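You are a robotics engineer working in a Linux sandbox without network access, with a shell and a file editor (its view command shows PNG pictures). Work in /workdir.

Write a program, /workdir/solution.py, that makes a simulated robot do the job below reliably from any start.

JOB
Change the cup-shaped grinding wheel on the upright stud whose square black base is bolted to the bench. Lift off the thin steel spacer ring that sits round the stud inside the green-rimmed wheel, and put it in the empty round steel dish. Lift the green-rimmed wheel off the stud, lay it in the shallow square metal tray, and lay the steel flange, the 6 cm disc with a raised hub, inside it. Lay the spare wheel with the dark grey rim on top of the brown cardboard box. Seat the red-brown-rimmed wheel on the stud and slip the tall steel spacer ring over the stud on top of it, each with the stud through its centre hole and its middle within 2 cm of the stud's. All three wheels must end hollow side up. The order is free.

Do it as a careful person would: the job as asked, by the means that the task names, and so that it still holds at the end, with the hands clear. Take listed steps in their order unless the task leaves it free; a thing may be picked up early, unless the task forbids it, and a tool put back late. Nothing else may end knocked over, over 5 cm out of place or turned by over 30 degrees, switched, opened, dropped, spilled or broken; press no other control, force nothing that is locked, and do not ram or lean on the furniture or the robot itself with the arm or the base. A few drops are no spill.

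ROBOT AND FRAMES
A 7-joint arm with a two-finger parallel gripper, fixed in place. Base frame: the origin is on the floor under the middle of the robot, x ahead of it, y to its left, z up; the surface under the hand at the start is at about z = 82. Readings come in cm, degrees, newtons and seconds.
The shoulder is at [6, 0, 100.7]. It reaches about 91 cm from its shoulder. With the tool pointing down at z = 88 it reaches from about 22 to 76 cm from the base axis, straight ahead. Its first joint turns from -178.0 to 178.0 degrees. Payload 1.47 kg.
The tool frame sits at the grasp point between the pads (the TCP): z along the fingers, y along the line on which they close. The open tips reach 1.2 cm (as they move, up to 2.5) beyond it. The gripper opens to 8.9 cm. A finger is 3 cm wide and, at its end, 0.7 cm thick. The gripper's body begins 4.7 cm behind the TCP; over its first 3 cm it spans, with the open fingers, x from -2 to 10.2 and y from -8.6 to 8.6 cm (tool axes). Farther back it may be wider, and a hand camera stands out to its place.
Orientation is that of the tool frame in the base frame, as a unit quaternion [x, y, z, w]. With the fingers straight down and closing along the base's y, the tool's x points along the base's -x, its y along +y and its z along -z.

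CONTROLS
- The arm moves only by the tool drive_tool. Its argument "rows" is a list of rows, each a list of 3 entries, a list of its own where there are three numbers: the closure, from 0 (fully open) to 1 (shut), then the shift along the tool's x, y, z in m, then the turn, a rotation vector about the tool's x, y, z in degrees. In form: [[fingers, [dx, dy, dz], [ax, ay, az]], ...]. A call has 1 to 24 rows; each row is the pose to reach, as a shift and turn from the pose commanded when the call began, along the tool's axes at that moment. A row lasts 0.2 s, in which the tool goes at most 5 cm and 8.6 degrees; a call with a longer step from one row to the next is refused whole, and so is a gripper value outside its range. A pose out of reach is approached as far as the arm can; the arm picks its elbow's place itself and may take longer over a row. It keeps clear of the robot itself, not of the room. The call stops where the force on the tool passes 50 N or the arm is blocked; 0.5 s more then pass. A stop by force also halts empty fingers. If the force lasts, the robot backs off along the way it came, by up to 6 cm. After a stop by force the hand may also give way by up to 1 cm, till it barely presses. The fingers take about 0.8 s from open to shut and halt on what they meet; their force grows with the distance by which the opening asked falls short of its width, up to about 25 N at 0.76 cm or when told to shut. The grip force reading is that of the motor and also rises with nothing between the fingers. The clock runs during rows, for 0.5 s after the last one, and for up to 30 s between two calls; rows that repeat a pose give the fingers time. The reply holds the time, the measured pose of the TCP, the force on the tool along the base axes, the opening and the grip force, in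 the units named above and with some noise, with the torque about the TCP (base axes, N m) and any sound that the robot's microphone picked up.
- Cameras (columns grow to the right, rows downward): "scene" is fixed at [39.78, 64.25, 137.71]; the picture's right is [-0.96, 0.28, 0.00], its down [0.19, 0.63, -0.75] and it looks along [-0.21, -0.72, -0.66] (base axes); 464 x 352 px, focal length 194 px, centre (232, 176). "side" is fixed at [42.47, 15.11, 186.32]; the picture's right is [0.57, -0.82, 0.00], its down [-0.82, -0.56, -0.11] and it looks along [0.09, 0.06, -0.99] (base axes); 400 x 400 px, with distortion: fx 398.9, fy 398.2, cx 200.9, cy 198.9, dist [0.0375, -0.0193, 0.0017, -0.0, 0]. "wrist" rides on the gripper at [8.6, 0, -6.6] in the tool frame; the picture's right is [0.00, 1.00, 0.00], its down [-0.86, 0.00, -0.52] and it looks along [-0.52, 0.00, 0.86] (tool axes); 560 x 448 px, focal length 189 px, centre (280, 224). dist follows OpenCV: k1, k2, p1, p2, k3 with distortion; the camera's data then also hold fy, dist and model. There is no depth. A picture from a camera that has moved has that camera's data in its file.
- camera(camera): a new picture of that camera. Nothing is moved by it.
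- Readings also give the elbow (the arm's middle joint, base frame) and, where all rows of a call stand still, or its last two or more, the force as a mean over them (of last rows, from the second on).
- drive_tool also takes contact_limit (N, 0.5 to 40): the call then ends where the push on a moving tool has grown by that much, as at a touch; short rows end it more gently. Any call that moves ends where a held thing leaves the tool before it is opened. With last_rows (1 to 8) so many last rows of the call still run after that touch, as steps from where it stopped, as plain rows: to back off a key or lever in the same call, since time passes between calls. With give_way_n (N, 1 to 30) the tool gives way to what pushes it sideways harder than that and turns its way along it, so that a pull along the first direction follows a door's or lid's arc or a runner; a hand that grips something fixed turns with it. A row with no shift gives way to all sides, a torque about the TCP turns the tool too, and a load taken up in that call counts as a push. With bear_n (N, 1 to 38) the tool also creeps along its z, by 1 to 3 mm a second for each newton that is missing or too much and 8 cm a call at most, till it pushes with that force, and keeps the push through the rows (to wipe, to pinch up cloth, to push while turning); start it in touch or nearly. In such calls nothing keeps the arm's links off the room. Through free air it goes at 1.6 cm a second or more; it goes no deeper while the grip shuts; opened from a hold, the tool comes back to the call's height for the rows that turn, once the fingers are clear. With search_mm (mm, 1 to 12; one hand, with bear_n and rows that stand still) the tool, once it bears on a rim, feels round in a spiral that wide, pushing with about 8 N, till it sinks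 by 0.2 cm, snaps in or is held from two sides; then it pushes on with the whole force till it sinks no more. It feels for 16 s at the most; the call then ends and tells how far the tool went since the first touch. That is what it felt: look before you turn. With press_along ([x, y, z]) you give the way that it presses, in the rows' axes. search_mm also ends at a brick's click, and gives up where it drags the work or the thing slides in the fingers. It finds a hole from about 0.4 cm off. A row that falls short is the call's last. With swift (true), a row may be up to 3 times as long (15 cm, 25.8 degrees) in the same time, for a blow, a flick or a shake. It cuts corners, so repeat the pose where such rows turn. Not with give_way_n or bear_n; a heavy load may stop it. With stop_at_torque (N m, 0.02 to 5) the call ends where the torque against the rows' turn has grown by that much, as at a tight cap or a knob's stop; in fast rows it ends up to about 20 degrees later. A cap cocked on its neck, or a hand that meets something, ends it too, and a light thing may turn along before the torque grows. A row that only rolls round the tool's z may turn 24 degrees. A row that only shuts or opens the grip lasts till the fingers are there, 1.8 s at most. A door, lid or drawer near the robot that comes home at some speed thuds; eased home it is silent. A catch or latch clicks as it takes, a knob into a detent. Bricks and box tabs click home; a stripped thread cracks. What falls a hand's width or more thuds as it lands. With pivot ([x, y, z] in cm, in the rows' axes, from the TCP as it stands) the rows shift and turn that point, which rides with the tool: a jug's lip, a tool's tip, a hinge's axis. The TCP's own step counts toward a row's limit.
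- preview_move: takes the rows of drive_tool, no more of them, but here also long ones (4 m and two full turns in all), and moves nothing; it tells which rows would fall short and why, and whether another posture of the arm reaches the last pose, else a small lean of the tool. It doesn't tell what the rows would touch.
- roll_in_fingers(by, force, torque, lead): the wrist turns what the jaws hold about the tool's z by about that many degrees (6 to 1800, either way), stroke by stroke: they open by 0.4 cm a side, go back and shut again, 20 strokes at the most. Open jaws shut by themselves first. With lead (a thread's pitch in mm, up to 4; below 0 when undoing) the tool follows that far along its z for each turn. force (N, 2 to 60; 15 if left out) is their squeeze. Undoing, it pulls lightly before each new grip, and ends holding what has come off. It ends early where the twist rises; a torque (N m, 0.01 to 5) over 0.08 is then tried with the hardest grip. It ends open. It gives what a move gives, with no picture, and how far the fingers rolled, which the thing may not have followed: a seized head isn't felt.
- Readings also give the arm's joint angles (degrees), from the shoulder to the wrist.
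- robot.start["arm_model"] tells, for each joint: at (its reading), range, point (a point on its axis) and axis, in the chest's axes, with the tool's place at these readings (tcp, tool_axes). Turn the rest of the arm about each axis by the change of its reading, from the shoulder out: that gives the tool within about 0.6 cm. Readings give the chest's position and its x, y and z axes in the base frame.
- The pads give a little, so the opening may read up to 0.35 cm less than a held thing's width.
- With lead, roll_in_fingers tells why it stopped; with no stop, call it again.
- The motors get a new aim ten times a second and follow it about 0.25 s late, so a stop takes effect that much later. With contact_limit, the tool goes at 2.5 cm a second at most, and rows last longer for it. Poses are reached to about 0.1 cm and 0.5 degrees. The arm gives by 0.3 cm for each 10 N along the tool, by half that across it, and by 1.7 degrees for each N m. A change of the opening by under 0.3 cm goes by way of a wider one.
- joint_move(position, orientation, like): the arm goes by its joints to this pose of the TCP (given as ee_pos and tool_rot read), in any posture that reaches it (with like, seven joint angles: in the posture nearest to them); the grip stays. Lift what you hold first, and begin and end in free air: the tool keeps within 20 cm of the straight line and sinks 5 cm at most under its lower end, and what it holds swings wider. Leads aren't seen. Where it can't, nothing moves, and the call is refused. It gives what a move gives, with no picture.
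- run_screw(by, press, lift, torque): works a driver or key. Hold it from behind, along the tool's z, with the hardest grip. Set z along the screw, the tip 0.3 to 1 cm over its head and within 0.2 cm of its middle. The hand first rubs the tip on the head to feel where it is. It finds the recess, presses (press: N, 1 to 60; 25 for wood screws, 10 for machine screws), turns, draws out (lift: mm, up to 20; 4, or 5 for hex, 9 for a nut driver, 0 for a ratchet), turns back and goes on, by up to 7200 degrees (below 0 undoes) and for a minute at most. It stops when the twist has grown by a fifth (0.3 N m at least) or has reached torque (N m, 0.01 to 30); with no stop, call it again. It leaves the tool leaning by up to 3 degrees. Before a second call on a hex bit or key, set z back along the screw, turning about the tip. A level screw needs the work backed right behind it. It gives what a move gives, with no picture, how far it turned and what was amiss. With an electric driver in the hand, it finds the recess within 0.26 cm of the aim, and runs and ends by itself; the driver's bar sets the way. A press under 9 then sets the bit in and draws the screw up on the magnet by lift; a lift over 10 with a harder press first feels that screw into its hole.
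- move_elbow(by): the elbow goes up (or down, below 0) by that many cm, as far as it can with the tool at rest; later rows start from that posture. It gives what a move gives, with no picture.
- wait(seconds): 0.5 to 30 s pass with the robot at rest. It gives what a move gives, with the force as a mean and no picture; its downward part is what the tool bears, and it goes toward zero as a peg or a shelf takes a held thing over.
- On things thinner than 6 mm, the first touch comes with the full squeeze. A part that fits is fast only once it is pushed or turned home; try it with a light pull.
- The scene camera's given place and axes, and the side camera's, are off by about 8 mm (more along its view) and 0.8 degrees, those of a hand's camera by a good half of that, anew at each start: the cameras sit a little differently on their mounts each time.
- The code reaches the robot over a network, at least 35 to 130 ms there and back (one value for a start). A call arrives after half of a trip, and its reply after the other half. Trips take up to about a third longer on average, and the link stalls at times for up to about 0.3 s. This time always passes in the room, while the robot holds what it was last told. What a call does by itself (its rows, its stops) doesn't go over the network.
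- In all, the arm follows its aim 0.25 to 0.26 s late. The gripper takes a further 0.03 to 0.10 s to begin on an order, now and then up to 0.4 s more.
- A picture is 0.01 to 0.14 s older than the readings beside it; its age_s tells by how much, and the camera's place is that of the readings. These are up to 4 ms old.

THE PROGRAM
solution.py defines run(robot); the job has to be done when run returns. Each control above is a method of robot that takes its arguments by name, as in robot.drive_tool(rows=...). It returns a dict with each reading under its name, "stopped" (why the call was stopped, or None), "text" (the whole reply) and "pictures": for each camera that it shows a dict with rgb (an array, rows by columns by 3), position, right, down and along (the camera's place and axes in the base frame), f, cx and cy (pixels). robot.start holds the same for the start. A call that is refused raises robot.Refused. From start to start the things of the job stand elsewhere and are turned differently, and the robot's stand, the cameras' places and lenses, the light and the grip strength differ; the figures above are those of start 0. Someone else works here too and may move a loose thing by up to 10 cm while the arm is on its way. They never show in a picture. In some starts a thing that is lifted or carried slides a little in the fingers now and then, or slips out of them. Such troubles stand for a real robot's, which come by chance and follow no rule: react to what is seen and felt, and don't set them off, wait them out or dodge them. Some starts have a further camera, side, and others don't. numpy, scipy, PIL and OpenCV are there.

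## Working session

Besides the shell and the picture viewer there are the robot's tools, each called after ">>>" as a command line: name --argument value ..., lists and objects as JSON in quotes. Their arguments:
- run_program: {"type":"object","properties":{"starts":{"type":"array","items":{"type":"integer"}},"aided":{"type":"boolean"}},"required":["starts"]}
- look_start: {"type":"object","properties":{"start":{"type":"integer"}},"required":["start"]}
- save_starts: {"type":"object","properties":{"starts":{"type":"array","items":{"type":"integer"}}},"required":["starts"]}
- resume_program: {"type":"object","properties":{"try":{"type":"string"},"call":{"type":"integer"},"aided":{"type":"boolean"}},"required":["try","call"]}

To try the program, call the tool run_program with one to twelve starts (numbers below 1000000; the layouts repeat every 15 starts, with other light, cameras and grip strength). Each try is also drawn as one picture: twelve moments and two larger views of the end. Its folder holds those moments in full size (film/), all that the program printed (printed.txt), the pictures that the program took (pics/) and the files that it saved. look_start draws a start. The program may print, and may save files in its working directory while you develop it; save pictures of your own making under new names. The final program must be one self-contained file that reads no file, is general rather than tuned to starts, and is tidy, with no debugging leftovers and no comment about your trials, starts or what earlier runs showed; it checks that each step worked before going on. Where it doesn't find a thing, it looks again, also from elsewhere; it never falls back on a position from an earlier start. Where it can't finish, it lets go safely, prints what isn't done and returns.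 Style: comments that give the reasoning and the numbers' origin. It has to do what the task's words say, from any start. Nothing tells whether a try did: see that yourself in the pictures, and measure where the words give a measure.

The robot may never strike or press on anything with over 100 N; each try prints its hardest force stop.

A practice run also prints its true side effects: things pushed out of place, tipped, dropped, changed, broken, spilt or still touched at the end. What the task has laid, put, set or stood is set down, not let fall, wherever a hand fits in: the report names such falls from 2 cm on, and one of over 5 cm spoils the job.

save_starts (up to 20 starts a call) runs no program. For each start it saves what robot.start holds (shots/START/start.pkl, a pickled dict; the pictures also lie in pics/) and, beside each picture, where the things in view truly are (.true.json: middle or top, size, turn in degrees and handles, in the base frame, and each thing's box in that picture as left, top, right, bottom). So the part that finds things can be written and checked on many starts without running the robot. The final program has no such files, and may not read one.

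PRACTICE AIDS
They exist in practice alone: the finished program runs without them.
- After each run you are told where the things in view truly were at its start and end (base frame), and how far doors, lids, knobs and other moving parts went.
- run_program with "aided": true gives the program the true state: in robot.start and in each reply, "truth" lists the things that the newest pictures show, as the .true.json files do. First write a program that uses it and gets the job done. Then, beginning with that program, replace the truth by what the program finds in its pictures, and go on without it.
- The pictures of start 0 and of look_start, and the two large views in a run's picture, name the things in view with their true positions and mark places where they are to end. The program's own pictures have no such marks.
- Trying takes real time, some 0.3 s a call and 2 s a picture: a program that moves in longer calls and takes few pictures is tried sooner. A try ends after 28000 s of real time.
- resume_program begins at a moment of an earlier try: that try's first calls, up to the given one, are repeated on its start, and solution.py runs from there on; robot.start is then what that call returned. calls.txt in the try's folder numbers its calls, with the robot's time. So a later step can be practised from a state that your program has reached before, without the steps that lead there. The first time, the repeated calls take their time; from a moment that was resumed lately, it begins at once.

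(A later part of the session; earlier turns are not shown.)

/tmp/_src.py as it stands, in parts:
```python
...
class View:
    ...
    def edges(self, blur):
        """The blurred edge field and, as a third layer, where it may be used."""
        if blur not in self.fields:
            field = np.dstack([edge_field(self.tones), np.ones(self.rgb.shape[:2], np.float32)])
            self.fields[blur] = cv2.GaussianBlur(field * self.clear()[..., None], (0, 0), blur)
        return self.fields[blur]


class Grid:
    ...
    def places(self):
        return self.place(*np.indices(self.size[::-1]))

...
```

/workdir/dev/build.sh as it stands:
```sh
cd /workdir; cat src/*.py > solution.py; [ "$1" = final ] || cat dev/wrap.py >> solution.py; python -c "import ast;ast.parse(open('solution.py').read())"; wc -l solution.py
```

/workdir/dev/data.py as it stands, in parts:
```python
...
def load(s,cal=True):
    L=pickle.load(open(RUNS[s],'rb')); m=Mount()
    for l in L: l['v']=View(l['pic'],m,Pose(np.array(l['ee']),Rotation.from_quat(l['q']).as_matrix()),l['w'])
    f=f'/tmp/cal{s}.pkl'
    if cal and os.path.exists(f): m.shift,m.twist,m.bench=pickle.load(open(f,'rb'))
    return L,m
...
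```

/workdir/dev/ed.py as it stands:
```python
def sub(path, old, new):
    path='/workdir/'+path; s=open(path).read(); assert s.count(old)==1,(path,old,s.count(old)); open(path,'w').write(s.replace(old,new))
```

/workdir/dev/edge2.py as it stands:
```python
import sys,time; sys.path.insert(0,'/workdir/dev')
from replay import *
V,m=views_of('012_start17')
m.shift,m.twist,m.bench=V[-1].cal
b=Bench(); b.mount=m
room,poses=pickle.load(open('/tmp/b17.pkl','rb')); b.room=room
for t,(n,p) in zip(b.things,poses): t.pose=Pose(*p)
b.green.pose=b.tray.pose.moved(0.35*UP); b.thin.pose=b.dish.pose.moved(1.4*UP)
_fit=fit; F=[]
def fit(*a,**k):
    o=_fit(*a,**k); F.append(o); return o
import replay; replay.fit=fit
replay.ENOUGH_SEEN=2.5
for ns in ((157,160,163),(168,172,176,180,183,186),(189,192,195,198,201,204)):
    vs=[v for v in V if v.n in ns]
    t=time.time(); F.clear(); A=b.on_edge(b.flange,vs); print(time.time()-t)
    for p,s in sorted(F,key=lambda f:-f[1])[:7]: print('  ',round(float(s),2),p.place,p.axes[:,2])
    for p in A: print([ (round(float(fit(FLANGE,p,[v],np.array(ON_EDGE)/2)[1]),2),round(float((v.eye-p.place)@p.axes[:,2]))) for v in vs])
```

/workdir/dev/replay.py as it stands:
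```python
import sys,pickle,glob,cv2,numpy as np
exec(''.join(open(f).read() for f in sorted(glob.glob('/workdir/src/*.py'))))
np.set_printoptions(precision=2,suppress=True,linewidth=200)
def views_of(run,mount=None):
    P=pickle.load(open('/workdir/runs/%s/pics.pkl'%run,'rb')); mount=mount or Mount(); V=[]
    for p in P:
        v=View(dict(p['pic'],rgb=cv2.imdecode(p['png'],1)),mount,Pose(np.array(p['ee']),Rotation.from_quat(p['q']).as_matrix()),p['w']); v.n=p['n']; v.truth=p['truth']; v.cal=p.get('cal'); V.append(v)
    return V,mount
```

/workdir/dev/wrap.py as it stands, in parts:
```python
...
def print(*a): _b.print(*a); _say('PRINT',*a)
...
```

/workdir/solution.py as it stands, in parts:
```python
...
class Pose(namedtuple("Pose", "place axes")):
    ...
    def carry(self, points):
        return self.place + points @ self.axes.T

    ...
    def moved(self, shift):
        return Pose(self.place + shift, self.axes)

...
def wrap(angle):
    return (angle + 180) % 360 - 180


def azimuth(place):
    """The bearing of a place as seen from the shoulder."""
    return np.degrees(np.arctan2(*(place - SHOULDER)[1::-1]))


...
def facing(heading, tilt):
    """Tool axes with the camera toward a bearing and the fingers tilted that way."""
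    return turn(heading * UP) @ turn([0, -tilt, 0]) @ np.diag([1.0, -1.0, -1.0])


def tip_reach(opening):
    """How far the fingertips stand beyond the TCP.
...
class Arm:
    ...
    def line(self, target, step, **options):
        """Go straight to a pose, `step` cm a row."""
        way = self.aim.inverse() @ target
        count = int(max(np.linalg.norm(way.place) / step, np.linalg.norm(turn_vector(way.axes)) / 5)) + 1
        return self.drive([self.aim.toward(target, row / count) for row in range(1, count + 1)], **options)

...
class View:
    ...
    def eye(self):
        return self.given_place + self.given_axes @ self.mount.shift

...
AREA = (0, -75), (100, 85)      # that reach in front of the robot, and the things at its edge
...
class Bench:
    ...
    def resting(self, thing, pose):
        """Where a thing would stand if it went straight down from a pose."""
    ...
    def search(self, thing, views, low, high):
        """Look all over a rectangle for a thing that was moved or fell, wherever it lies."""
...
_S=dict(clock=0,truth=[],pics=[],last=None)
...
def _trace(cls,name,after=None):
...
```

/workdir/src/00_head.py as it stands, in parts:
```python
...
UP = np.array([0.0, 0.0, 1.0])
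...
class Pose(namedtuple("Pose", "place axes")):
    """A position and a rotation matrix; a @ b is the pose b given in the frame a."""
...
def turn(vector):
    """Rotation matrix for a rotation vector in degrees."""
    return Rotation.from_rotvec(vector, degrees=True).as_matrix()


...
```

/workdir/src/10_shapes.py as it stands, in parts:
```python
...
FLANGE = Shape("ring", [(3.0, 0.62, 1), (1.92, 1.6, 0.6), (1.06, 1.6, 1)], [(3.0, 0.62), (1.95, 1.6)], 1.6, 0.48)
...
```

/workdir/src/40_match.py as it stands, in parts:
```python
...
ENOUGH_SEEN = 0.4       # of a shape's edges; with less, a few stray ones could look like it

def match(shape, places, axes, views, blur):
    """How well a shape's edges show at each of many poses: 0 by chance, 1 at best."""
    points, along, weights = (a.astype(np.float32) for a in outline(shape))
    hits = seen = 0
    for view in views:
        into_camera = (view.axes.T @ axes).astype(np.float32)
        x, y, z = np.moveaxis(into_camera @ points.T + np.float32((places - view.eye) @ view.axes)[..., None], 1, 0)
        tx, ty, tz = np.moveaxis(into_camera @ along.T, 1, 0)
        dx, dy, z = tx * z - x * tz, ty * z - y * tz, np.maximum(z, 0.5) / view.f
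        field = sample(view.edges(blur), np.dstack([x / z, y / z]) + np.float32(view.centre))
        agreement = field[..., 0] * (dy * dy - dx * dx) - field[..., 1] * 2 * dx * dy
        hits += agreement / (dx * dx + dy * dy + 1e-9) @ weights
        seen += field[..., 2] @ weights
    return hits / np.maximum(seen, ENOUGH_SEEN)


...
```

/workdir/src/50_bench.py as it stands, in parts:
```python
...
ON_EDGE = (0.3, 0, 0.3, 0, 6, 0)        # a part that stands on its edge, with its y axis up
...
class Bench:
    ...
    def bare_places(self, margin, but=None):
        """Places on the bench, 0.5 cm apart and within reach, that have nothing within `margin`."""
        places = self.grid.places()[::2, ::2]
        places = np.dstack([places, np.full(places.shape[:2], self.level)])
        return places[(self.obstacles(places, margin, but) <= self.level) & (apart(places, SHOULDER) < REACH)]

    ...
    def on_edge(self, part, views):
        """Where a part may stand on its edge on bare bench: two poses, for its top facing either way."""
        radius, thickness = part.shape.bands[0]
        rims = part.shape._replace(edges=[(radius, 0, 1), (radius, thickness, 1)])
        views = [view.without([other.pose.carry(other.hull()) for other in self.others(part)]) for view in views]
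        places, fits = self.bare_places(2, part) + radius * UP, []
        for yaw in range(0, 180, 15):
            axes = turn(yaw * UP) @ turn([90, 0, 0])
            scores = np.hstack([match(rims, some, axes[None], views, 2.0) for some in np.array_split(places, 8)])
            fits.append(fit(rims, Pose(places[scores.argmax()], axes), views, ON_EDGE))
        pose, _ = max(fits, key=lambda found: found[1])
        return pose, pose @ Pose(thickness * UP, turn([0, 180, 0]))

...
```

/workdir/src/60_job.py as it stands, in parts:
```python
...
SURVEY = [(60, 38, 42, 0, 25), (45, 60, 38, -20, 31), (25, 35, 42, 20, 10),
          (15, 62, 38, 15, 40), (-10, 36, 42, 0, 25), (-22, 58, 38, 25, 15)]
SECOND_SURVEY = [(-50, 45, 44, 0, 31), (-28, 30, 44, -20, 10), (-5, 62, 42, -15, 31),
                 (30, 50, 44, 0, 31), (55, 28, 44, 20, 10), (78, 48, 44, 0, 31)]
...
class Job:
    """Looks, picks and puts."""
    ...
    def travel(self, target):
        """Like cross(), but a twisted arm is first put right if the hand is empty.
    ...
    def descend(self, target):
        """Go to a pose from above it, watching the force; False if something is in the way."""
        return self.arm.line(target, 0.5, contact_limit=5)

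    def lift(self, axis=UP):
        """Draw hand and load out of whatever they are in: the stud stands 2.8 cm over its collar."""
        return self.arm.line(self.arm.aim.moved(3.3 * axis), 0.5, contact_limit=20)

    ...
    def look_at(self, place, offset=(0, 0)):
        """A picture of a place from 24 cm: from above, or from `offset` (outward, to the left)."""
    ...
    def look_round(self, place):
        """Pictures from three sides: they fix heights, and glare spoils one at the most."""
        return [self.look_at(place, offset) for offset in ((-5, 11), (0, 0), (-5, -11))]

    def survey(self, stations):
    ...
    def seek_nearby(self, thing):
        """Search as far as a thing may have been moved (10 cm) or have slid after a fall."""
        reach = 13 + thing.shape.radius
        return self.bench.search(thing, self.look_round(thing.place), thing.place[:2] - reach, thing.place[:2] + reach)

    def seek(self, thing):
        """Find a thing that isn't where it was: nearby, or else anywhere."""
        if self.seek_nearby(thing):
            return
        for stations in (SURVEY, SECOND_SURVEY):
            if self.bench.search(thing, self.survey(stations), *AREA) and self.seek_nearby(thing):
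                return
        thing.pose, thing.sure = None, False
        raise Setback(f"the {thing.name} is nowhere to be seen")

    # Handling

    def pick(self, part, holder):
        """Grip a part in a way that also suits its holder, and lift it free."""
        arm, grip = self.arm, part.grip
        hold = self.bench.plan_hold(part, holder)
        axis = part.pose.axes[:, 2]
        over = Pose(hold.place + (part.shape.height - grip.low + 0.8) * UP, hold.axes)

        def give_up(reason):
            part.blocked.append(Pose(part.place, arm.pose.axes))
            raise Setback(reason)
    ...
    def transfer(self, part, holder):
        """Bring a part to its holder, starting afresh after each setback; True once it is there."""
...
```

```bash
cd /workdir && cat > /tmp/e.py <<'EOF'
import sys; sys.path.insert(0,'/workdir/dev')
from ed import sub
sub('src/50_bench.py','''        places, fits = self.bare_places(2, part) + radius * UP, []
        for yaw in range(0, 180, 15):
            axes = turn(yaw * UP) @ turn([90, 0, 0])
            scores = np.hstack([match(rims, some, axes[None], views, 2.0) for some in np.array_split(places, 8)])
            fits.append(fit(rims, Pose(places[scores.argmax()], axes), views, ON_EDGE))
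        pose, _ = max(fits, key=lambda found: found[1])
''','''        places = self.bare_places(2, part) + radius * UP
        turns = [turn(yaw * UP) @ turn([90, 0, 0]) for yaw in range(0, 180, 15)]
        # In a single view any straight edge passes for a disc seen edge-on, so several must agree.
        scores = np.array([np.hstack([match(rims, some, axes[None], views, 2.0, enough=2.5)
                                      for some in np.array_split(places, 8)]) for axes in turns])
        yaw, place = np.unravel_index(scores.argmax(), scores.shape)
        pose, _ = fit(rims, Pose(places[place], turns[yaw]), views, ON_EDGE)
''')
sub('src/40_match.py','def match(shape, places, axes, views, blur):','def match(shape, places, axes, views, blur, enough=ENOUGH_SEEN):')
sub('src/40_match.py','np.maximum(seen, ENOUGH_SEEN)','np.maximum(seen, enough)')
EOF
python /tmp/e.py; sed -i '/^replay.ENOUGH/d' dev/edge2.py; python dev/edge2.py
```

```text
3.5889947414398193
   0.39 [56.16 20.8  84.98] [ 0.43 -0.91  0.  ]
[(0.25, -16), (0.3, -6), (0.23, 4)]
[(0.28, 16), (0.5, 7), (0.22, -3)]
6.8048996925354
   0.38 [23.38 47.68 84.98] [0.93 0.38 0.  ]
[(0.5, -4), (0.2, 21), (0.54, 0), (0.15, 28), (0.55, -3), (0.0, 7)]
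[(0.52, 5), (0.17, -21), (0.55, 0), (0.1, -27), (0.56, 4), (0.0, -7)]
6.950929641723633
   0.38 [56.22 20.77 84.98] [ 0.42 -0.91  0.  ]
[(0.42, 41), (0.28, 21), (0.38, 29), (0.33, -7), (0.35, -16), (0.34, -24)]
[(0.4, -41), (0.35, -21), (0.31, -28), (0.42, 8), (0.4, 17), (0.35, 24)]
```

```bash
cd /workdir && cat >> dev/edge2.py <<'EOF'
vs=[v for v in V if v.n in (157,160,163)]
A=b.on_edge(b.flange,vs)
inner=FLANGE._replace(edges=FLANGE.edges[1:])
for v in V:
    if 157<=v.n<=204:
        print(v.n,[(round(float((v.eye-p.place)@p.axes[:,2])),round(float(fit(inner,p,[v],np.array(ON_EDGE)/3,0.02)[1]),2)) for p in A], round(float(np.linalg.norm(v.eye-A[0].place))))
EOF
python dev/edge2.py | tail -15
```

```text
157 [(-16, 0.17), (16, 0.04)] 25
160 [(-6, 0.32), (7, 0.45)] 21
163 [(4, 0.26), (-3, 0.15)] 20
168 [(-24, 0.23), (25, 0.18)] 50
172 [(-23, 0.11), (23, 0.24)] 41
176 [(-2, 0.36), (3, 0.41)] 42
180 [(8, 0.23), (-8, 0.4)] 35
183 [(18, 0.32), (-18, 0.4)] 49
186 [(40, 0.34), (-39, 0.2)] 54
189 [(41, 0.39), (-41, 0.26)] 71
192 [(21, 0.28), (-21, 0.4)] 58
195 [(29, 0.29), (-28, 0.03)] 47
198 [(-7, 0.03), (8, 0.41)] 40
201 [(-16, 0.32), (17, 0.4)] 52
204 [(-24, 0.34), (24, 0.27)] 54
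```

```bash
cd /workdir && cat > /tmp/e.py <<'EOF'
import sys; sys.path.insert(0,'/workdir/dev')
from ed import sub
sub('src/60_job.py','''    def seek(self, thing):
        """Find a thing that isn't where it was: nearby, or else anywhere."""
        if self.seek_nearby(thing):
            return
        for stations in (SURVEY, SECOND_SURVEY):
            if self.bench.search(thing, self.survey(stations), *AREA) and self.seek_nearby(thing):
                return
''','''    def seek(self, thing):
        """Find a thing that isn't where it was: nearby, or else anywhere; flat, or else on its edge."""
        if self.seek_nearby(thing) or thing.grip and self.lay_flat(thing, self.look_round(thing.place)):
            return
        for stations in (SURVEY, SECOND_SURVEY):
            views = self.survey(stations)
            if self.bench.search(thing, views, *AREA) and self.seek_nearby(thing):
                return
            if thing.grip and self.lay_flat(thing, views):
                return
''')
sub('src/60_job.py','''    def pick(self, part, holder):
''','''    def lay_flat(self, part, views):
        """If a fallen part stands on its edge, tip it over so that its top comes up; True if it then lies there."""
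        arm, (radius, thickness) = self.arm, part.shape.bands[0]
        # Hub and hole show where they should only from the side of its top.
        top, sides = part.shape._replace(edges=part.shape.edges[1:]), []
        for pose in self.bench.on_edge(part, views):
            view = self.look_at(pose.place, 20 * (pose.axes[:, 2] @ turn(azimuth(pose.place) * UP))[:2])
            sides.append(fit(top, pose, [view], np.array(ON_EDGE) / 3, pull=0.02))
        pose, score = max(sides, key=lambda side: side[1])
        if score < 0.5 * part.shape.least:
            return False
        # The flat of the shut fingers pushes 0.6 cm under its summit.  It tips once that has
        # gone 2 cm at the most; rising meanwhile keeps the fingers from holding it down.
        across = np.degrees(np.arctan2(*pose.axes[1::-1, 0])) - azimuth(pose.place)
        tips = pose.carry((thickness + 2.2) * UP) + (radius - 0.6) * UP
        ways = [facing(azimuth(pose.place) + wrap(2 * across) / 2, tilt) for tilt in range(0, 33, 8)]
        tool = min((Pose(tips - tip_reach(0) * axes[:, 2], axes) for axes in ways), key=overreach)
        self.travel(tool)
        if self.descend(tool):
            arm.line(tool.moved(0.6 * UP - 4.5 * pose.axes[:, 2]), 0.4, contact_limit=8)
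        self.lift()
        part.pose = self.bench.resting(part, Pose(pose.place - radius * pose.axes[:, 2], np.eye(3)))
        return self.seek_nearby(part)

    def pick(self, part, holder):
''')
EOF
python /tmp/e.py; sh dev/build.sh; python - <<'EOF'
import sys; sys.path.insert(0,'/workdir/dev')
from replay import *
V,m=views_of('012_start17'); cal=V[-1].cal
room,poses=pickle.load(open('/tmp/b17.pkl','rb'))
import base64,zlib
blob=base64.b64encode(zlib.compress(pickle.dumps((np.uint8(np.minimum(room,25)*2),poses,cal)))).decode()
open('/workdir/solution.py','a').write('''
_trace(Job,'lay_flat',lambda s,a,o:(o,[(round(float(f[1]),2),f[0].place,f[0].axes[:,2]) for f in _S['fits'][:40]]))
def _fe(s):
    import base64,zlib
    room,poses,cal=_pk.loads(zlib.decompress(base64.b64decode(%r)))
    b=s.bench; b.room=np.float32(room)/2; b.mount.shift,b.mount.twist,b.mount.bench=cal
    for t,(n,p) in zip(b.things,poses): t.pose=Pose(*p); t.sure=True
    b.green.pose=Pose(b.tray.place+0.35*UP,np.eye(3)); b.thin.pose=Pose(b.dish.place+1.4*UP,np.eye(3)); b.flange.sure=False; b.green.sure=False
    s.transfer(b.flange,b.green)
Job.find_everything=_fe
Job.work=lambda *a:None
'''%blob)
print(len(blob))
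EOF
grep -n "^15[2-6]" runs/012_start17/calls.txt | cut -c1-150
```

```text
1332 solution.py
19016
152:152 239.1 s drive_tool
153:153 240.1 s drive_tool
154:154 242.2 s drive_tool
155:155 245.4 s drive_tool
156:156 246.7 s wait
```

>>> resume_program --try "012_start17" --call 154 --aided true

```text
start 17: the program ran to its end; ended at 619 s after 194 calls; force stops 0; side effects: flange is still touched; picture: runs/014_start17/film.png
truly, at the start (base frame, cm): spacer ring middle [71.0, 25.0, 87.3], turned -90.0 degrees; steel parts dish middle [43.2, 14.6, 84.1], turned 93.0 degrees; cup wheel middle [71.0, 25.0, 87.6], turned -90.0 degrees; weighing tray middle [55.0, 41.6, 82.9], turned -90.0 degrees; wheel flange middle [53.3, 26.6, 82.8], turned 113.0 degrees; cup wheel middle [24.9, 21.0, 83.6], turned -19.0 degrees; wheel box middle [30.0, 50.5, 84.2], turned 36.0 degrees; cup wheel middle [63.9, -1.3, 83.6], turned -92.0 degrees; mounting stud seat top [71.0, 25.0, 86.0], turned -90.0 degrees; spacer ring middle [68.7, 36.8, 83.0], turned 98.0 degrees
truly, at the end (base frame, cm): spacer ring middle [58.6, 15.0, 82.4], turned -81.0 degrees; steel parts dish middle [43.1, 14.6, 84.1], turned 95.0 degrees; cup wheel middle [54.4, 41.5, 84.0], turned -108.0 degrees; weighing tray middle [55.0, 41.6, 82.9], turned -90.0 degrees; wheel flange middle [12.1, 10.4, 74.8], turned 108.0 degrees; cup wheel middle [24.9, 21.4, 83.6], turned -19.0 degrees; wheel box middle [30.0, 50.5, 84.2], turned 36.0 degrees; cup wheel middle [63.9, -1.3, 83.6], turned -92.0 degrees; mounting stud seat top [71.0, 25.0, 86.0], turned -90.0 degrees; spacer ring middle [68.7, 36.8, 83.0], turned 98.0 degrees; left bench drawer middle [37.3, 31.0, 70.9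], slid to 0.0 (shut 0.0, open 36.0)
truly, parts that move: left bench drawer slides from 0 (shut) to 360 (open) mm: 0 at the start, 0 to 0 on the way, 0 at the end; near grinder main switch turns from 0 (shut) to 90 (open) degrees: 0 at the start, 0 to 0 on the way, 0 at the end; near grinder start button slides from 0 (shut) to 4 (open) mm: -0 at the start, -0 to -0 on the way, -0 at the end; near grinder stop button slides from 0 (shut) to 4 (open) mm: -0 at the start, -0 to -0 on the way, -0 at the end; near grinder emergency stop slides from 0 (shut) to 7 (open) mm: 0 at the start, 0 to 0 on the way, 0 at the end; near grinder lamp switch turns from 0 (shut) to 60 (open) degrees: 0 at the start, 0 to 0 on the way, 0 at the end
flange: the arm was stopped on its way
flange: the arm was stopped on its way
flange: the arm was stopped on its way
flange: the arm was stopped on its way
flange: the arm was stopped on its way
flange: something is in the hand's way
Stopped: row 1 steps farther than a row can; nothing moved
Not done: thin ring to the dish
Not done: green-rimmed wheel to the tray
Not done: flange to the green-rimmed wheel
Not done: red-brown-rimmed wheel to the stud
Not done: tall ring to the red-brown-rimmed wheel
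Not done: grey-rimmed wheel to the box
```

```bash
cd /workdir && cut -c1-330 runs/014_start17/log.txt | grep -v "#   dev" | head -120
```

```text
> seek green-rimmed wheel
> seek_nearby green-rimmed wheel
  #1 drive 11  t 244.3 [42.36, 20.75, 117.07] F [0.9, 0.8, -2.0] w 3.71 
  #3 drive 11  t 248.0 [41.62, 46.5, 94.67] F [0.2, 0.8, -1.5] w 3.69 
  #4 move_ 0 {'by': 30} t 250.1 [41.64, 46.45, 94.69] F [0.3, 0.4, -1.7] w 3.69 
  #5 wait 0 {'seconds': 0.6} t 251.4 [41.61, 46.45, 94.63] F [-0.7, 0.4, -1.6] w 3.69 
  #6 pic 0
  #7 drive 12  t 254.7 [49.6, 36.9, 98.14] F [0.4, 0.3, -1.3] w 3.69 
  #8 wait 0 {'seconds': 0.6} t 256.0 [49.59, 36.89, 98.19] F [0.1, -0.4, -2.0] w 3.69 
  #9 pic 1
  #10 drive 12  t 259.2 [57.75, 27.36, 94.19] F [0.2, 0.0, -1.7] w 3.69 
  #11 wait 0 {'seconds': 0.6} t 260.4 [57.72, 27.4, 94.22] F [0.2, 0.2, -3.3] w 3.69 
  #12 pic 2
< choose green-rimmed wheel True (array([54.58, 41.46, 82.33]), array([-0.,  0.,  0.]), 'err [ 0.18 -0.04 -0.02] tilt 0') | [(0.69, [54.6, 41.5, 82.3]), (0.69, [54.6, 41.5, 82.3]), (0.69, [54.6, 41.5, 82.3]), (0.66, [54.6, 41.4, 82.4]), (0.66, [54.6, 41.4, 82.4])] cpu 0.1
> seek flange
> seek_nearby flange
  #13 drive 22  t 268.0 [41.13, 33.81, 94.4] F [0.8, 0.2, -1.6] w 3.69 
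  #14 wait 0 {'seconds': 0.6} t 269.3 [41.18, 33.84, 94.43] F [-0.5, 0.2, -1.9] w 3.69 
  #15 pic 3
  #16 drive 12  t 273.2 [47.11, 23.02, 98.01] F [0.0, -0.1, -2.1] w 3.69 
  #17 wait 0 {'seconds': 0.6} t 274.5 [47.11, 23.01, 98.03] F [0.7, 0.0, -1.5] w 3.69 
  #18 pic 4
  #19 drive 12  t 277.7 [53.17, 12.13, 94.26] F [-1.1, -1.1, -2.5] w 3.69 
  #20 wait 0 {'seconds': 0.6} t 278.9 [53.12, 12.15, 94.26] F [1.5, 0.3, -1.1] w 3.69 
  #21 pic 5
< choose flange False (array([53.44, 26.5 , 81.98]), array([0., 0., 0.]), 'err [ 0.24 11.8  -9.92] tilt 34') | [(0.34, [58.5, 15.0, 81.2]), (0.32, [54.5, 41.6, 81.6]), (0.3, [54.5, 41.2, 82.0]), (0.26, [58.0, 15.7, 82.0]), (0.24, [54.4, 41.2, 83.2])] cpu 0.0
  #22 drive 20  t 286.0 [41.14, 33.82, 94.19] F [0.4, 0.6, -2.0] w 3.69 
  #23 wait 0 {'seconds': 0.6} t 287.2 [41.14, 33.82, 94.21] F [0.1, -0.1, -2.1] w 3.69 
  #24 pic 6
  #25 drive 13  t 290.8 [42.28, 21.13, 117.0] F [0.6, -0.5, -1.2] w 3.69 
  #26 joint 0 {'position': [42.28, 21.13, 117.0], 'orientation': [0.9663817962291641, 0.25710157518726207, 0.0010003952341916813, 0.0020007904683833626], 'like': [30.217144369090395, 0, 0, 120, 0, 60, 0]} t 292.4 [42.26, 21.1, 117.05] F [0.0, -0.2, -1.9] w 3.69 
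  #   text clock: 292.4 | ee_pos: [42.26, 21.1, 117.05] | tool_rot: [0.966, 0.258, 0.001, 0.002] | ft_force: [0.0, -0.2, -1.9] | wrist_torque: [0.01, -0.03, 0.02] | grip_width: 3.69 | gripper_force: 19.4 | joint angles: [28.3, -8.1, 1.8, 92.2, 0.1, 95.9, 0.2] | elbow: [6.86, 0.66, 130.16] | chest position: [0.01, 0.01, 100.69] |
  #27 drive 13  t 295.7 [47.14, 22.89, 98.03] F [0.9, 0.3, -2.5] w 3.69 
  #28 wait 0 {'seconds': 0.6} t 296.9 [47.12, 22.9, 98.04] F [0.1, 0.1, -1.7] w 3.69 
  #29 pic 7
  #30 drive 12  t 300.2 [53.17, 12.16, 94.28] F [-0.6, -0.3, -0.9] w 3.69 
  #31 wait 0 {'seconds': 0.6} t 301.4 [53.16, 12.16, 94.3] F [0.0, -0.4, -1.1] w 3.69 
  #32 pic 8
  #33 drive 13  t 310.3 [44.04, 19.2, 102.01] F [0.2, 1.0, -2.1] w 3.69 
  #34 wait 0 {'seconds': 0.6} t 311.5 [44.16, 19.15, 101.97] F [-0.7, -0.6, -2.7] w 3.69 
  #35 pic 9
  #36 drive 6  t 313.6 [36.45, 15.31, 96.24] F [0.0, -0.1, -2.1] w 3.69 
  #37 wait 0 {'seconds': 0.6} t 314.9 [36.46, 15.34, 96.24] F [-0.3, -0.3, -2.5] w 3.69 
  #38 pic 10
< lay_flat flange (False, [(0.7, array([54.57, 41.43, 82.39]), array([0.  , 0.02, 1.  ])), (0.7, array([54.57, 41.43, 82.39]), array([0.  , 0.02, 1.  ])), (0.31, array([68.72, 36.67, 83.17]), array([0.03, 0.06, 1.  ])), (0.3, array([67.78, 54.22, 80.81]), array([-0.06, -0.07,  1.  ])), (0.69, array([54.58, 41.46, 82.33]), array(
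> survey
  #39 drive 3  t 316.4 [36.5, 15.24, 104.15] F [-0.1, 0.6, -2.0] w 3.69 
  #40 drive 11  t 319.2 [22.45, 28.76, 114.51] F [0.1, -0.3, -1.6] w 3.69 
  #41 wait 0 {'seconds': 0.6} t 320.4 [22.43, 28.76, 114.53] F [0.0, 0.5, -2.8] w 3.69 
  #42 pic 11
  #43 drive 8  t 323.0 [44.8, 40.76, 109.9] F [-0.2, 0.7, -2.0] w 3.69 
  #44 wait 0 {'seconds': 0.6} t 324.2 [44.81, 40.77, 109.94] F [0.0, 0.1, -2.5] w 3.69 
  #45 pic 12
  #46 drive 11  t 327.4 [32.42, 9.53, 116.0] F [0.5, -0.2, -1.8] w 3.69 
  #47 wait 0 {'seconds': 0.6} t 328.7 [32.46, 9.53, 115.98] F [0.3, 0.9, -1.3] w 3.69 
  #48 pic 13
  #49 drive 16  t 332.8 [64.01, 14.77, 109.31] F [0.5, -0.7, -2.2] w 3.69 
  #50 wait 0 {'seconds': 0.6} t 334.1 [64.03, 14.81, 109.29] F [0.3, 0.3, -1.4] w 3.69 
  #51 pic 14
  #52 drive 11  t 337.2 [36.58, -5.32, 114.42] F [0.5, -0.2, -1.5] w 3.69 
  #53 wait 0 {'seconds': 0.6} t 338.5 [36.62, -5.29, 114.43] F [1.2, -0.2, -2.2] w 3.69 
  #54 pic 15
  #55 drive 8  t 341.1 [53.17, -22.27, 111.44] F [0.7, 0.0, -2.4] w 3.6 
  #56 wait 0 {'seconds': 0.6} t 342.3 [53.14, -22.23, 111.43] F [-0.3, 0.1, -2.7] w 3.6 
  #57 pic 16
< choose flange False (array([53.44, 26.5 , 81.98]), array([0., 0., 0.]), 'err [ -1.16  48.6  -25.72] tilt 7') | [(0.41, [64.1, -1.5, 81.3]), (0.39, [54.5, 41.6, 81.7]), (0.39, [54.5, 41.3, 82.0]), (0.34, [63.6, -1.3, 82.0]), (0.28, [68.1, 53.6, 85.3])] cpu 0.0
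  #58 drive 23  t 363.9 [36.89, 11.14, 106.82] F [0.3, 1.1, 0.4] w 0.01 stopped in row 13: the held thing left the tool; the commanded pose is
PRINT flange: the arm was stopped on its way
> free_hand
> let_go
  #59 drive 1  t 364.9 [36.94, 11.02, 106.88] F [-0.1, 0.4, -0.1] w 1.02 
  #60 drive 7 {'contact_limit': 20} t 366.9 [36.95, 11.02, 110.21] F [0.4, 0.1, 0.1] w 1.02 
  #61 drive 1  t 368.0 [36.95, 11.02, 110.2] F [0.6, 0.4, 0.2] w 0.0 
> seek flange
> seek_nearby flange
  #62 drive 11  t 371.0 [41.25, 33.76, 94.39] F [-0.9, -0.1, -1.1] w 0.0 
  #63 wait 0 {'seconds': 0.6} t 372.2 [41.23, 33.73, 94.43] F [0.1, -1.0, 0.5] w 0.0 
  #64 pic 17
  #65 drive 12  t 375.4 [47.0, 22.87, 98.0] F [-0.5, -0.3, -0.2] w 0.0 
  #66 wait 0 {'seconds': 0.6} t 376.7 [46.99, 22.88, 98.0] F [-0.2, 0.7, -0.1] w 0.0 
  #67 pic 18
  #68 drive 12  t 380.1 [53.3, 12.25, 94.25] F [0.1, -0.8, -0.1] w 0.0 
  #69 wait 0 {'seconds': 0.6} t 381.3 [53.29, 12.27, 94.24] F [0.6, -0.6, 0.1] w 0.0 
  #70 pic 19
< choose flange False (array([53.44, 26.5 , 81.98]), array([0., 0., 0.]), 'err [41.34 16.2   7.98] tilt 0') | [(0.41, [58.5, 15.0, 81.2]), (0.33, [54.5, 41.6, 81.6]), (0.33, [54.5, 41.6, 81.6]), (0.32, [54.5, 41.2, 82.0]), (0.32, [54.5, 41.2, 82.0])] cpu 0.0
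  #71 drive 20  t 388.2 [41.08, 33.89, 94.4] F [-0.1, -0.4, 0.1] w 0.0 
  #72 wait 0 {'seconds': 0.6} t 389.5 [41.08, 33.88, 94.41] F [-0.7, 0.3, 0.3] w 0.0 
  #73 pic 20
  #74 drive 13  t 392.9 [42.45, 21.07, 116.87] F [0.3, 0.7, 0.5] w 0.0 
  #75 joint 0 {'position': [42.45, 21.07, 116.87], 'orientation': [0.9656345764561342, 0.2599016458370548, -0.000999621714757903, 0.0], 'like': [30.030150917359126, 0, 0, 120, 0, 60, 0]} t 394.5 [42.45, 21.1, 116.88] F [-0.1, 0.1, 0.1] w 0.0 
  #   text clock: 394.5 | ee_pos: [42.45, 21.1, 116.88] | tool_rot: [0.966, 0.259, -0.002, 0.001] | ft_force: [-0.1, 0.1, 0.1] | wrist_torque: [0.0, 0.0, 0.02] | grip_width: 0.0 | gripper_force: 16.3 | joint angles: [29.4, -7.7, 0.6, 91.9, 0.1, 95.9, 0.0] | elbow: [7.12, 0.62, 130.39] | chest position: [0.01, 0.01, 100.69] | che
  #76 drive 13  t 397.8 [47.16, 22.87, 98.07] F [0.1, 0.3, -0.7] w 0.0 
  #77 wait 0 {'seconds': 0.6} t 399.0 [47.11, 22.88, 98.09] F [-0.6, -0.8, -0.1] w 0.0 
  #78 pic 21
  #79 drive 12  t 402.2 [53.26, 12.08, 94.3] F [0.2, -0.3, 0.0] w 0.0 
  #80 wait 0 {'seconds': 0.6} t 403.5 [53.25, 12.1, 94.31] F [-1.1, 0.2, -0.2] w 0.0 
  #81 pic 22
  #82 drive 4  t 410.8 [57.48, 1.2, 94.24] F [0.6, -0.4, -0.4] w 0.0 
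  #83 wait 0 {'seconds': 0.6} t 412.0 [57.48, 1.17, 94.21] F [-0.5, 0.3, -0.2] w 0.0 
  #84 pic 23
  #85 drive 24  t 418.9 [49.77, 26.51, 94.32] F [0.2, 0.3, 0.7] w 0.0 
  #86 drive 2  t 419.9 [49.1, 28.66, 94.41] F [0.2, 0.8, -0.6] w 0.0 
  #87 move_ 0 {'by': 30} t 422.2 [49.07, 28.7, 94.4] F [-1.1, 0.6, 0.3] w 0.0 
  #88 wait 0 {'seconds': 0.6} t 423.4 [49.09, 28.68, 94.4] F [-0.4, 0.4, 0.2] w 0.0 
  #89 pic 24
< lay_flat flange (False, [(0.7, array([54.57, 41.43, 82.39]), array([0.  , 0.02, 1.  ])), (0.7, array([54.57, 41.43, 82.39]), array([0.  , 0.02, 1.  ])), (0.31, array([68.72, 36.67, 83.17]), array([0.03, 0.06, 1.  ])), (0.3, array([67.78, 54.22, 80.81]), array([-0.06, -0.07,  1.  ])), (0.69, array([54.58, 41.46, 82.33]), array(
> survey
  #90 drive 3  t 425.2 [49.12, 28.87, 102.27] F [0.6, 0.4, -1.1] w 0.0 
  #91 drive 20  t 429.9 [22.49, 28.6, 114.47] F [-1.3, 0.5, 0.7] w 0.0 
  #92 wait 0 {'seconds': 0.6} t 431.1 [22.52, 28.62, 114.44] F [-0.7, -0.5, -0.3] w 0.0 
  #93 pic 25
  #94 drive 8  t 433.5 [44.72, 40.57, 109.89] F [0.5, -0.2, 0.6] w 0.0 
  #95 wait 0 {'seconds': 0.6} t 434.8 [44.57, 40.72, 109.81] F [-0.3, -0.8, 0.0] w 0.0 
  #96 pic 26
  #97 drive 11  t 437.8 [32.48, 9.8, 116.07] F [-0.7, -0.3, -0.5] w 0.0 
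  #98 move_ 0 {'by': 30} t 439.4 [32.54, 9.84, 116.05] F [0.2, 0.7, -0.8] w 0.0 
  #99 wait 0 {'seconds': 0.6} t 440.7 [32.54, 9.83, 116.07] F [-0.1, 0.5, 0.2] w 0.0 
  #100 pic 27
  #101 drive 16  t 444.9 [63.97, 14.71, 109.23] F [0.8, -0.5, -0.9] w 0.0 
  #102 wait 0 {'seconds': 0.6} t 446.1 [63.94, 14.69, 109.24] F [0.3, 0.0, -0.8] w 0.0 
```

View /workdir/runs/014_start17/film.png

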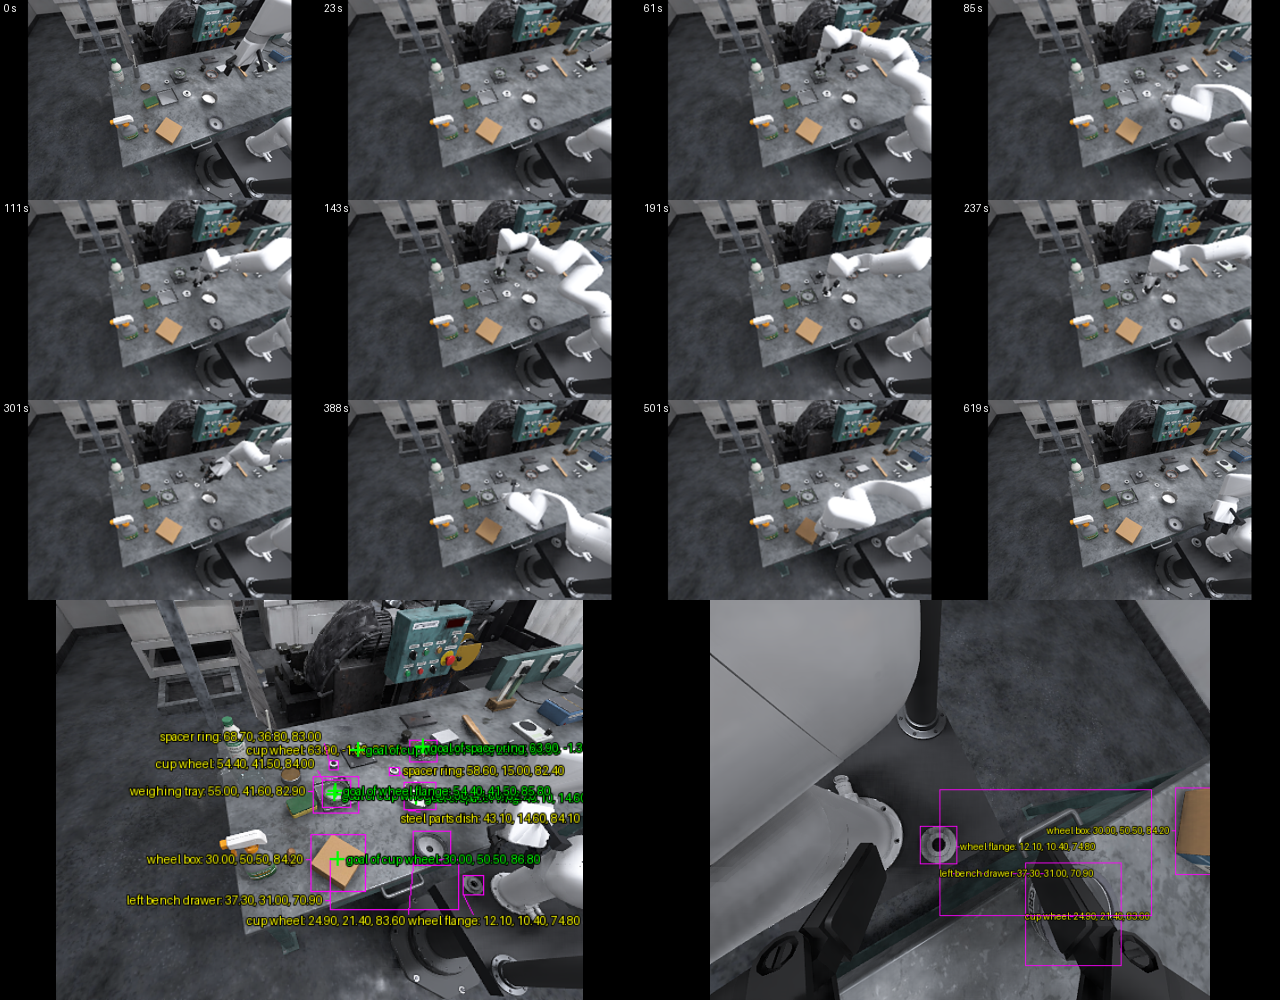

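```bash
cd /workdir && cut -c1-260 runs/014_start17/log.txt | grep -v "wait\| pic " | tail -62
```

```text
  #   dev [-0.02  0.01  0.  ] [0. 0. 0.] elbow 114.15 [  46.  -72.  -27.  161.   12.   96. -103.]
> pick flange green-rimmed wheel
< plan_hold flange green-rimmed wheel tilt 32 side 0 turn 90 cpu 0.5
  #169 drive 3  t 589.1 [13.51, 11.46, 98.18] F [2.1, 1.7, 0.4] w 4.74 stopped in row 3: the arm was blocked (arm near the robot's body); the
PRINT flange: the arm was stopped on its way
> free_hand
> let_go
  #170 drive 1  t 590.1 [13.48, 11.67, 98.06] F [4.0, 11.8, -2.0] w 5.31 
  #   dev [-0.03  0.21 -0.12] [0.2  0.04 0.19] elbow 114.39 [  46.  -71.  -31.  163.    8.   95. -108.]
  #171 drive 7 {'contact_limit': 20} t 592.2 [13.46, 11.48, 101.44] F [-0.1, 0.2, 0.0] w 5.65 
  #   dev [-0.04 -0.06  0.01] [ 0.27  0.02 -0.2 ] elbow 114.59 [  47.  -71.  -29.  158.   10.   99. -105.]
  #172 drive 1  t 593.6 [13.46, 11.48, 101.45] F [0.4, -0.9, -1.3] w 0.0 
  #   dev [-0.02 -0.04  0.01] [ 0.16  0.01 -0.12] elbow 114.59 [  47.  -71.  -29.  158.   10.   99. -105.]
> pick flange green-rimmed wheel
< plan_hold flange green-rimmed wheel tilt 32 side 0 turn 90 cpu 0.4
  #173 drive 3  t 595.6 [13.63, 9.74, 94.72] F [20.2, 15.5, 5.2] w 4.5 
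  #   dev [0.65 0.02 0.35] [-2.28  0.97  1.79] elbow 117.74 [  41.  -64.  -31.  165.    4.   95. -119.]
  #   dev [-0.09 -0.1  -0.13] [ 1.22 -0.21  0.08] elbow 117.06 [  41.  -65.  -32.  166.    4.   95. -120.]
< check flange True 0.71 [12.17 10.46 74.5 ] err [ 0.11 -0.01  0.5 ] tilt 0 cpu 0.1
  #176 drive 24 {'contact_limit': 5} t 598.5 [12.82, 9.61, 93.01] F [0.6, 0.1, 0.4] w 4.83 stopped in row 4: the arm was blocked (arm near the robot's body); the
PRINT flange: something is in the hand's way
> free_hand
> let_go
  #177 drive 1  t 599.5 [12.84, 9.75, 92.88] F [1.6, 6.3, -4.3] w 5.57 
  #   dev [ 0.02  0.14 -0.13] [0.17 0.07 0.08] elbow 115.86 [  39.  -67.  -33.  169.    3.   94. -121.]
  #178 drive 7 {'contact_limit': 20} t 600.9 [12.8, 9.66, 93.01] F [0.4, 1.1, -0.5] w 5.71 stopped in row 1: the arm was blocked (arm near the robot's body); the
  #179 drive 1  t 602.1 [12.76, 9.86, 92.82] F [3.7, 9.0, -7.6] w 7.19 
  #   dev [-0.04  0.2  -0.19] [0.26 0.15 0.3 ] elbow 119.88 [  20.  -60.  -15.  169.   14.   96. -138.]
  #180 drive 7 {'contact_limit': 20} t 603.8 [12.62, 9.97, 93.22] F [4.7, 0.8, -7.2] w 7.4 stopped in row 5: the force on the tool changed by as much as was aske
  #181 drive 1  t 605.9 [12.73, 10.13, 93.17] F [5.5, 6.5, -3.7] w 8.68 
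  #   dev [ 0.11  0.16 -0.05] [0.51 0.49 1.13] elbow 120.66 [  21.  -58.  -18.  168.   14.   96. -142.]
  #182 drive 7 {'contact_limit': 20} t 607.1 [12.84, 10.01, 93.29] F [3.2, 0.4, -2.0] w 8.85 stopped in row 3: the force on the tool changed by as much as was aske
> pick flange green-rimmed wheel
< plan_hold flange green-rimmed wheel tilt 32 side 0 turn 90 cpu 0.6
  #183 drive 1  t 609.0 [12.75, 9.99, 94.05] F [-0.3, 0.2, -0.1] w 4.84 
  #   dev [-0.09 -0.02  0.09] [-0.79 -0.26 -0.62] elbow 120.05 [  21.  -59.  -18.  167.   14.   98. -141.]
  #184 drive 1  t 609.8 [12.76, 9.99, 94.06] F [-0.9, 0.3, 0.8] w 4.84 
  #   dev [-0.09  0.22 -0.31] [4.13 0.96 3.25] elbow 120.05 [  21.  -59.  -18.  167.   14.   98. -141.]
  #   dev [-0.05  0.13 -0.19] [2.48 0.58 1.95] elbow 120.05 [  21.  -59.  -18.  167.   14.   98. -141.]
< check flange True 0.69 [12.11 10.43 74.51] err [ 0.05 -0.04  0.5 ] tilt 0 cpu 0.1
  #187 drive 24 {'contact_limit': 5} t 612.5 [12.68, 10.04, 93.43] F [0.1, 1.0, 0.7] w 4.84 
  #   dev [-0.11  0.28 11.24] [3.67 0.86 2.89] elbow 120.05 [  21.  -59.  -18.  168.   14.   97. -141.]
PRINT Stopped: row 1 steps farther than a row can; nothing moved
> free_hand
> let_go
  #189 drive 1  t 613.6 [12.68, 10.04, 93.44] F [0.2, 0.8, -0.6] w 5.72 
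  #   dev [0.   0.   0.01] [0. 0. 0.] elbow 120.05 [  21.  -59.  -18.  168.   14.   97. -141.]
  #190 drive 7 {'contact_limit': 20} t 614.6 [12.71, 10.03, 93.65] F [1.2, 0.5, 0.4] w 5.72 
  #   dev [ 0.03 -0.01 -3.08] [0. 0. 0.] elbow 119.83 [  21.  -59.  -18.  168.   14.   97. -141.]
  #191 drive 1  t 615.9 [12.71, 10.14, 93.54] F [1.1, 3.8, -2.6] w 7.38 
  #   dev [ 0.    0.11 -0.11] [0.31 0.03 0.15] elbow 120.28 [  21.  -59.  -18.  168.   14.   97. -141.]
  #192 drive 7 {'contact_limit': 20} t 616.6 [12.71, 10.16, 93.51] F [1.2, 1.2, -0.5] w 7.47 stopped in row 1: the arm was blocked (arm near the robot's body); the
  #193 drive 1  t 617.8 [12.68, 10.26, 93.35] F [2.5, 4.5, -5.6] w 8.73 
  #   dev [-0.03  0.1  -0.16] [0.61 0.31 0.45] elbow 120.36 [  22.  -58.  -19.  168.   15.   96. -142.]
  #194 drive 7 {'contact_limit': 20} t 619.4 [12.64, 10.29, 94.09] F [4.2, -0.5, -5.4] w 8.83 stopped in row 5: the force on the tool changed by as much as was aske
PRINT Not done: thin ring to the dish
PRINT Not done: green-rimmed wheel to the tray
PRINT Not done: flange to the green-rimmed wheel
PRINT Not done: red-brown-rimmed wheel to the stud
PRINT Not done: tall ring to the red-brown-rimmed wheel
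PRINT Not done: grey-rimmed wheel to the box
END 619.4 cpu 76.042436324
```

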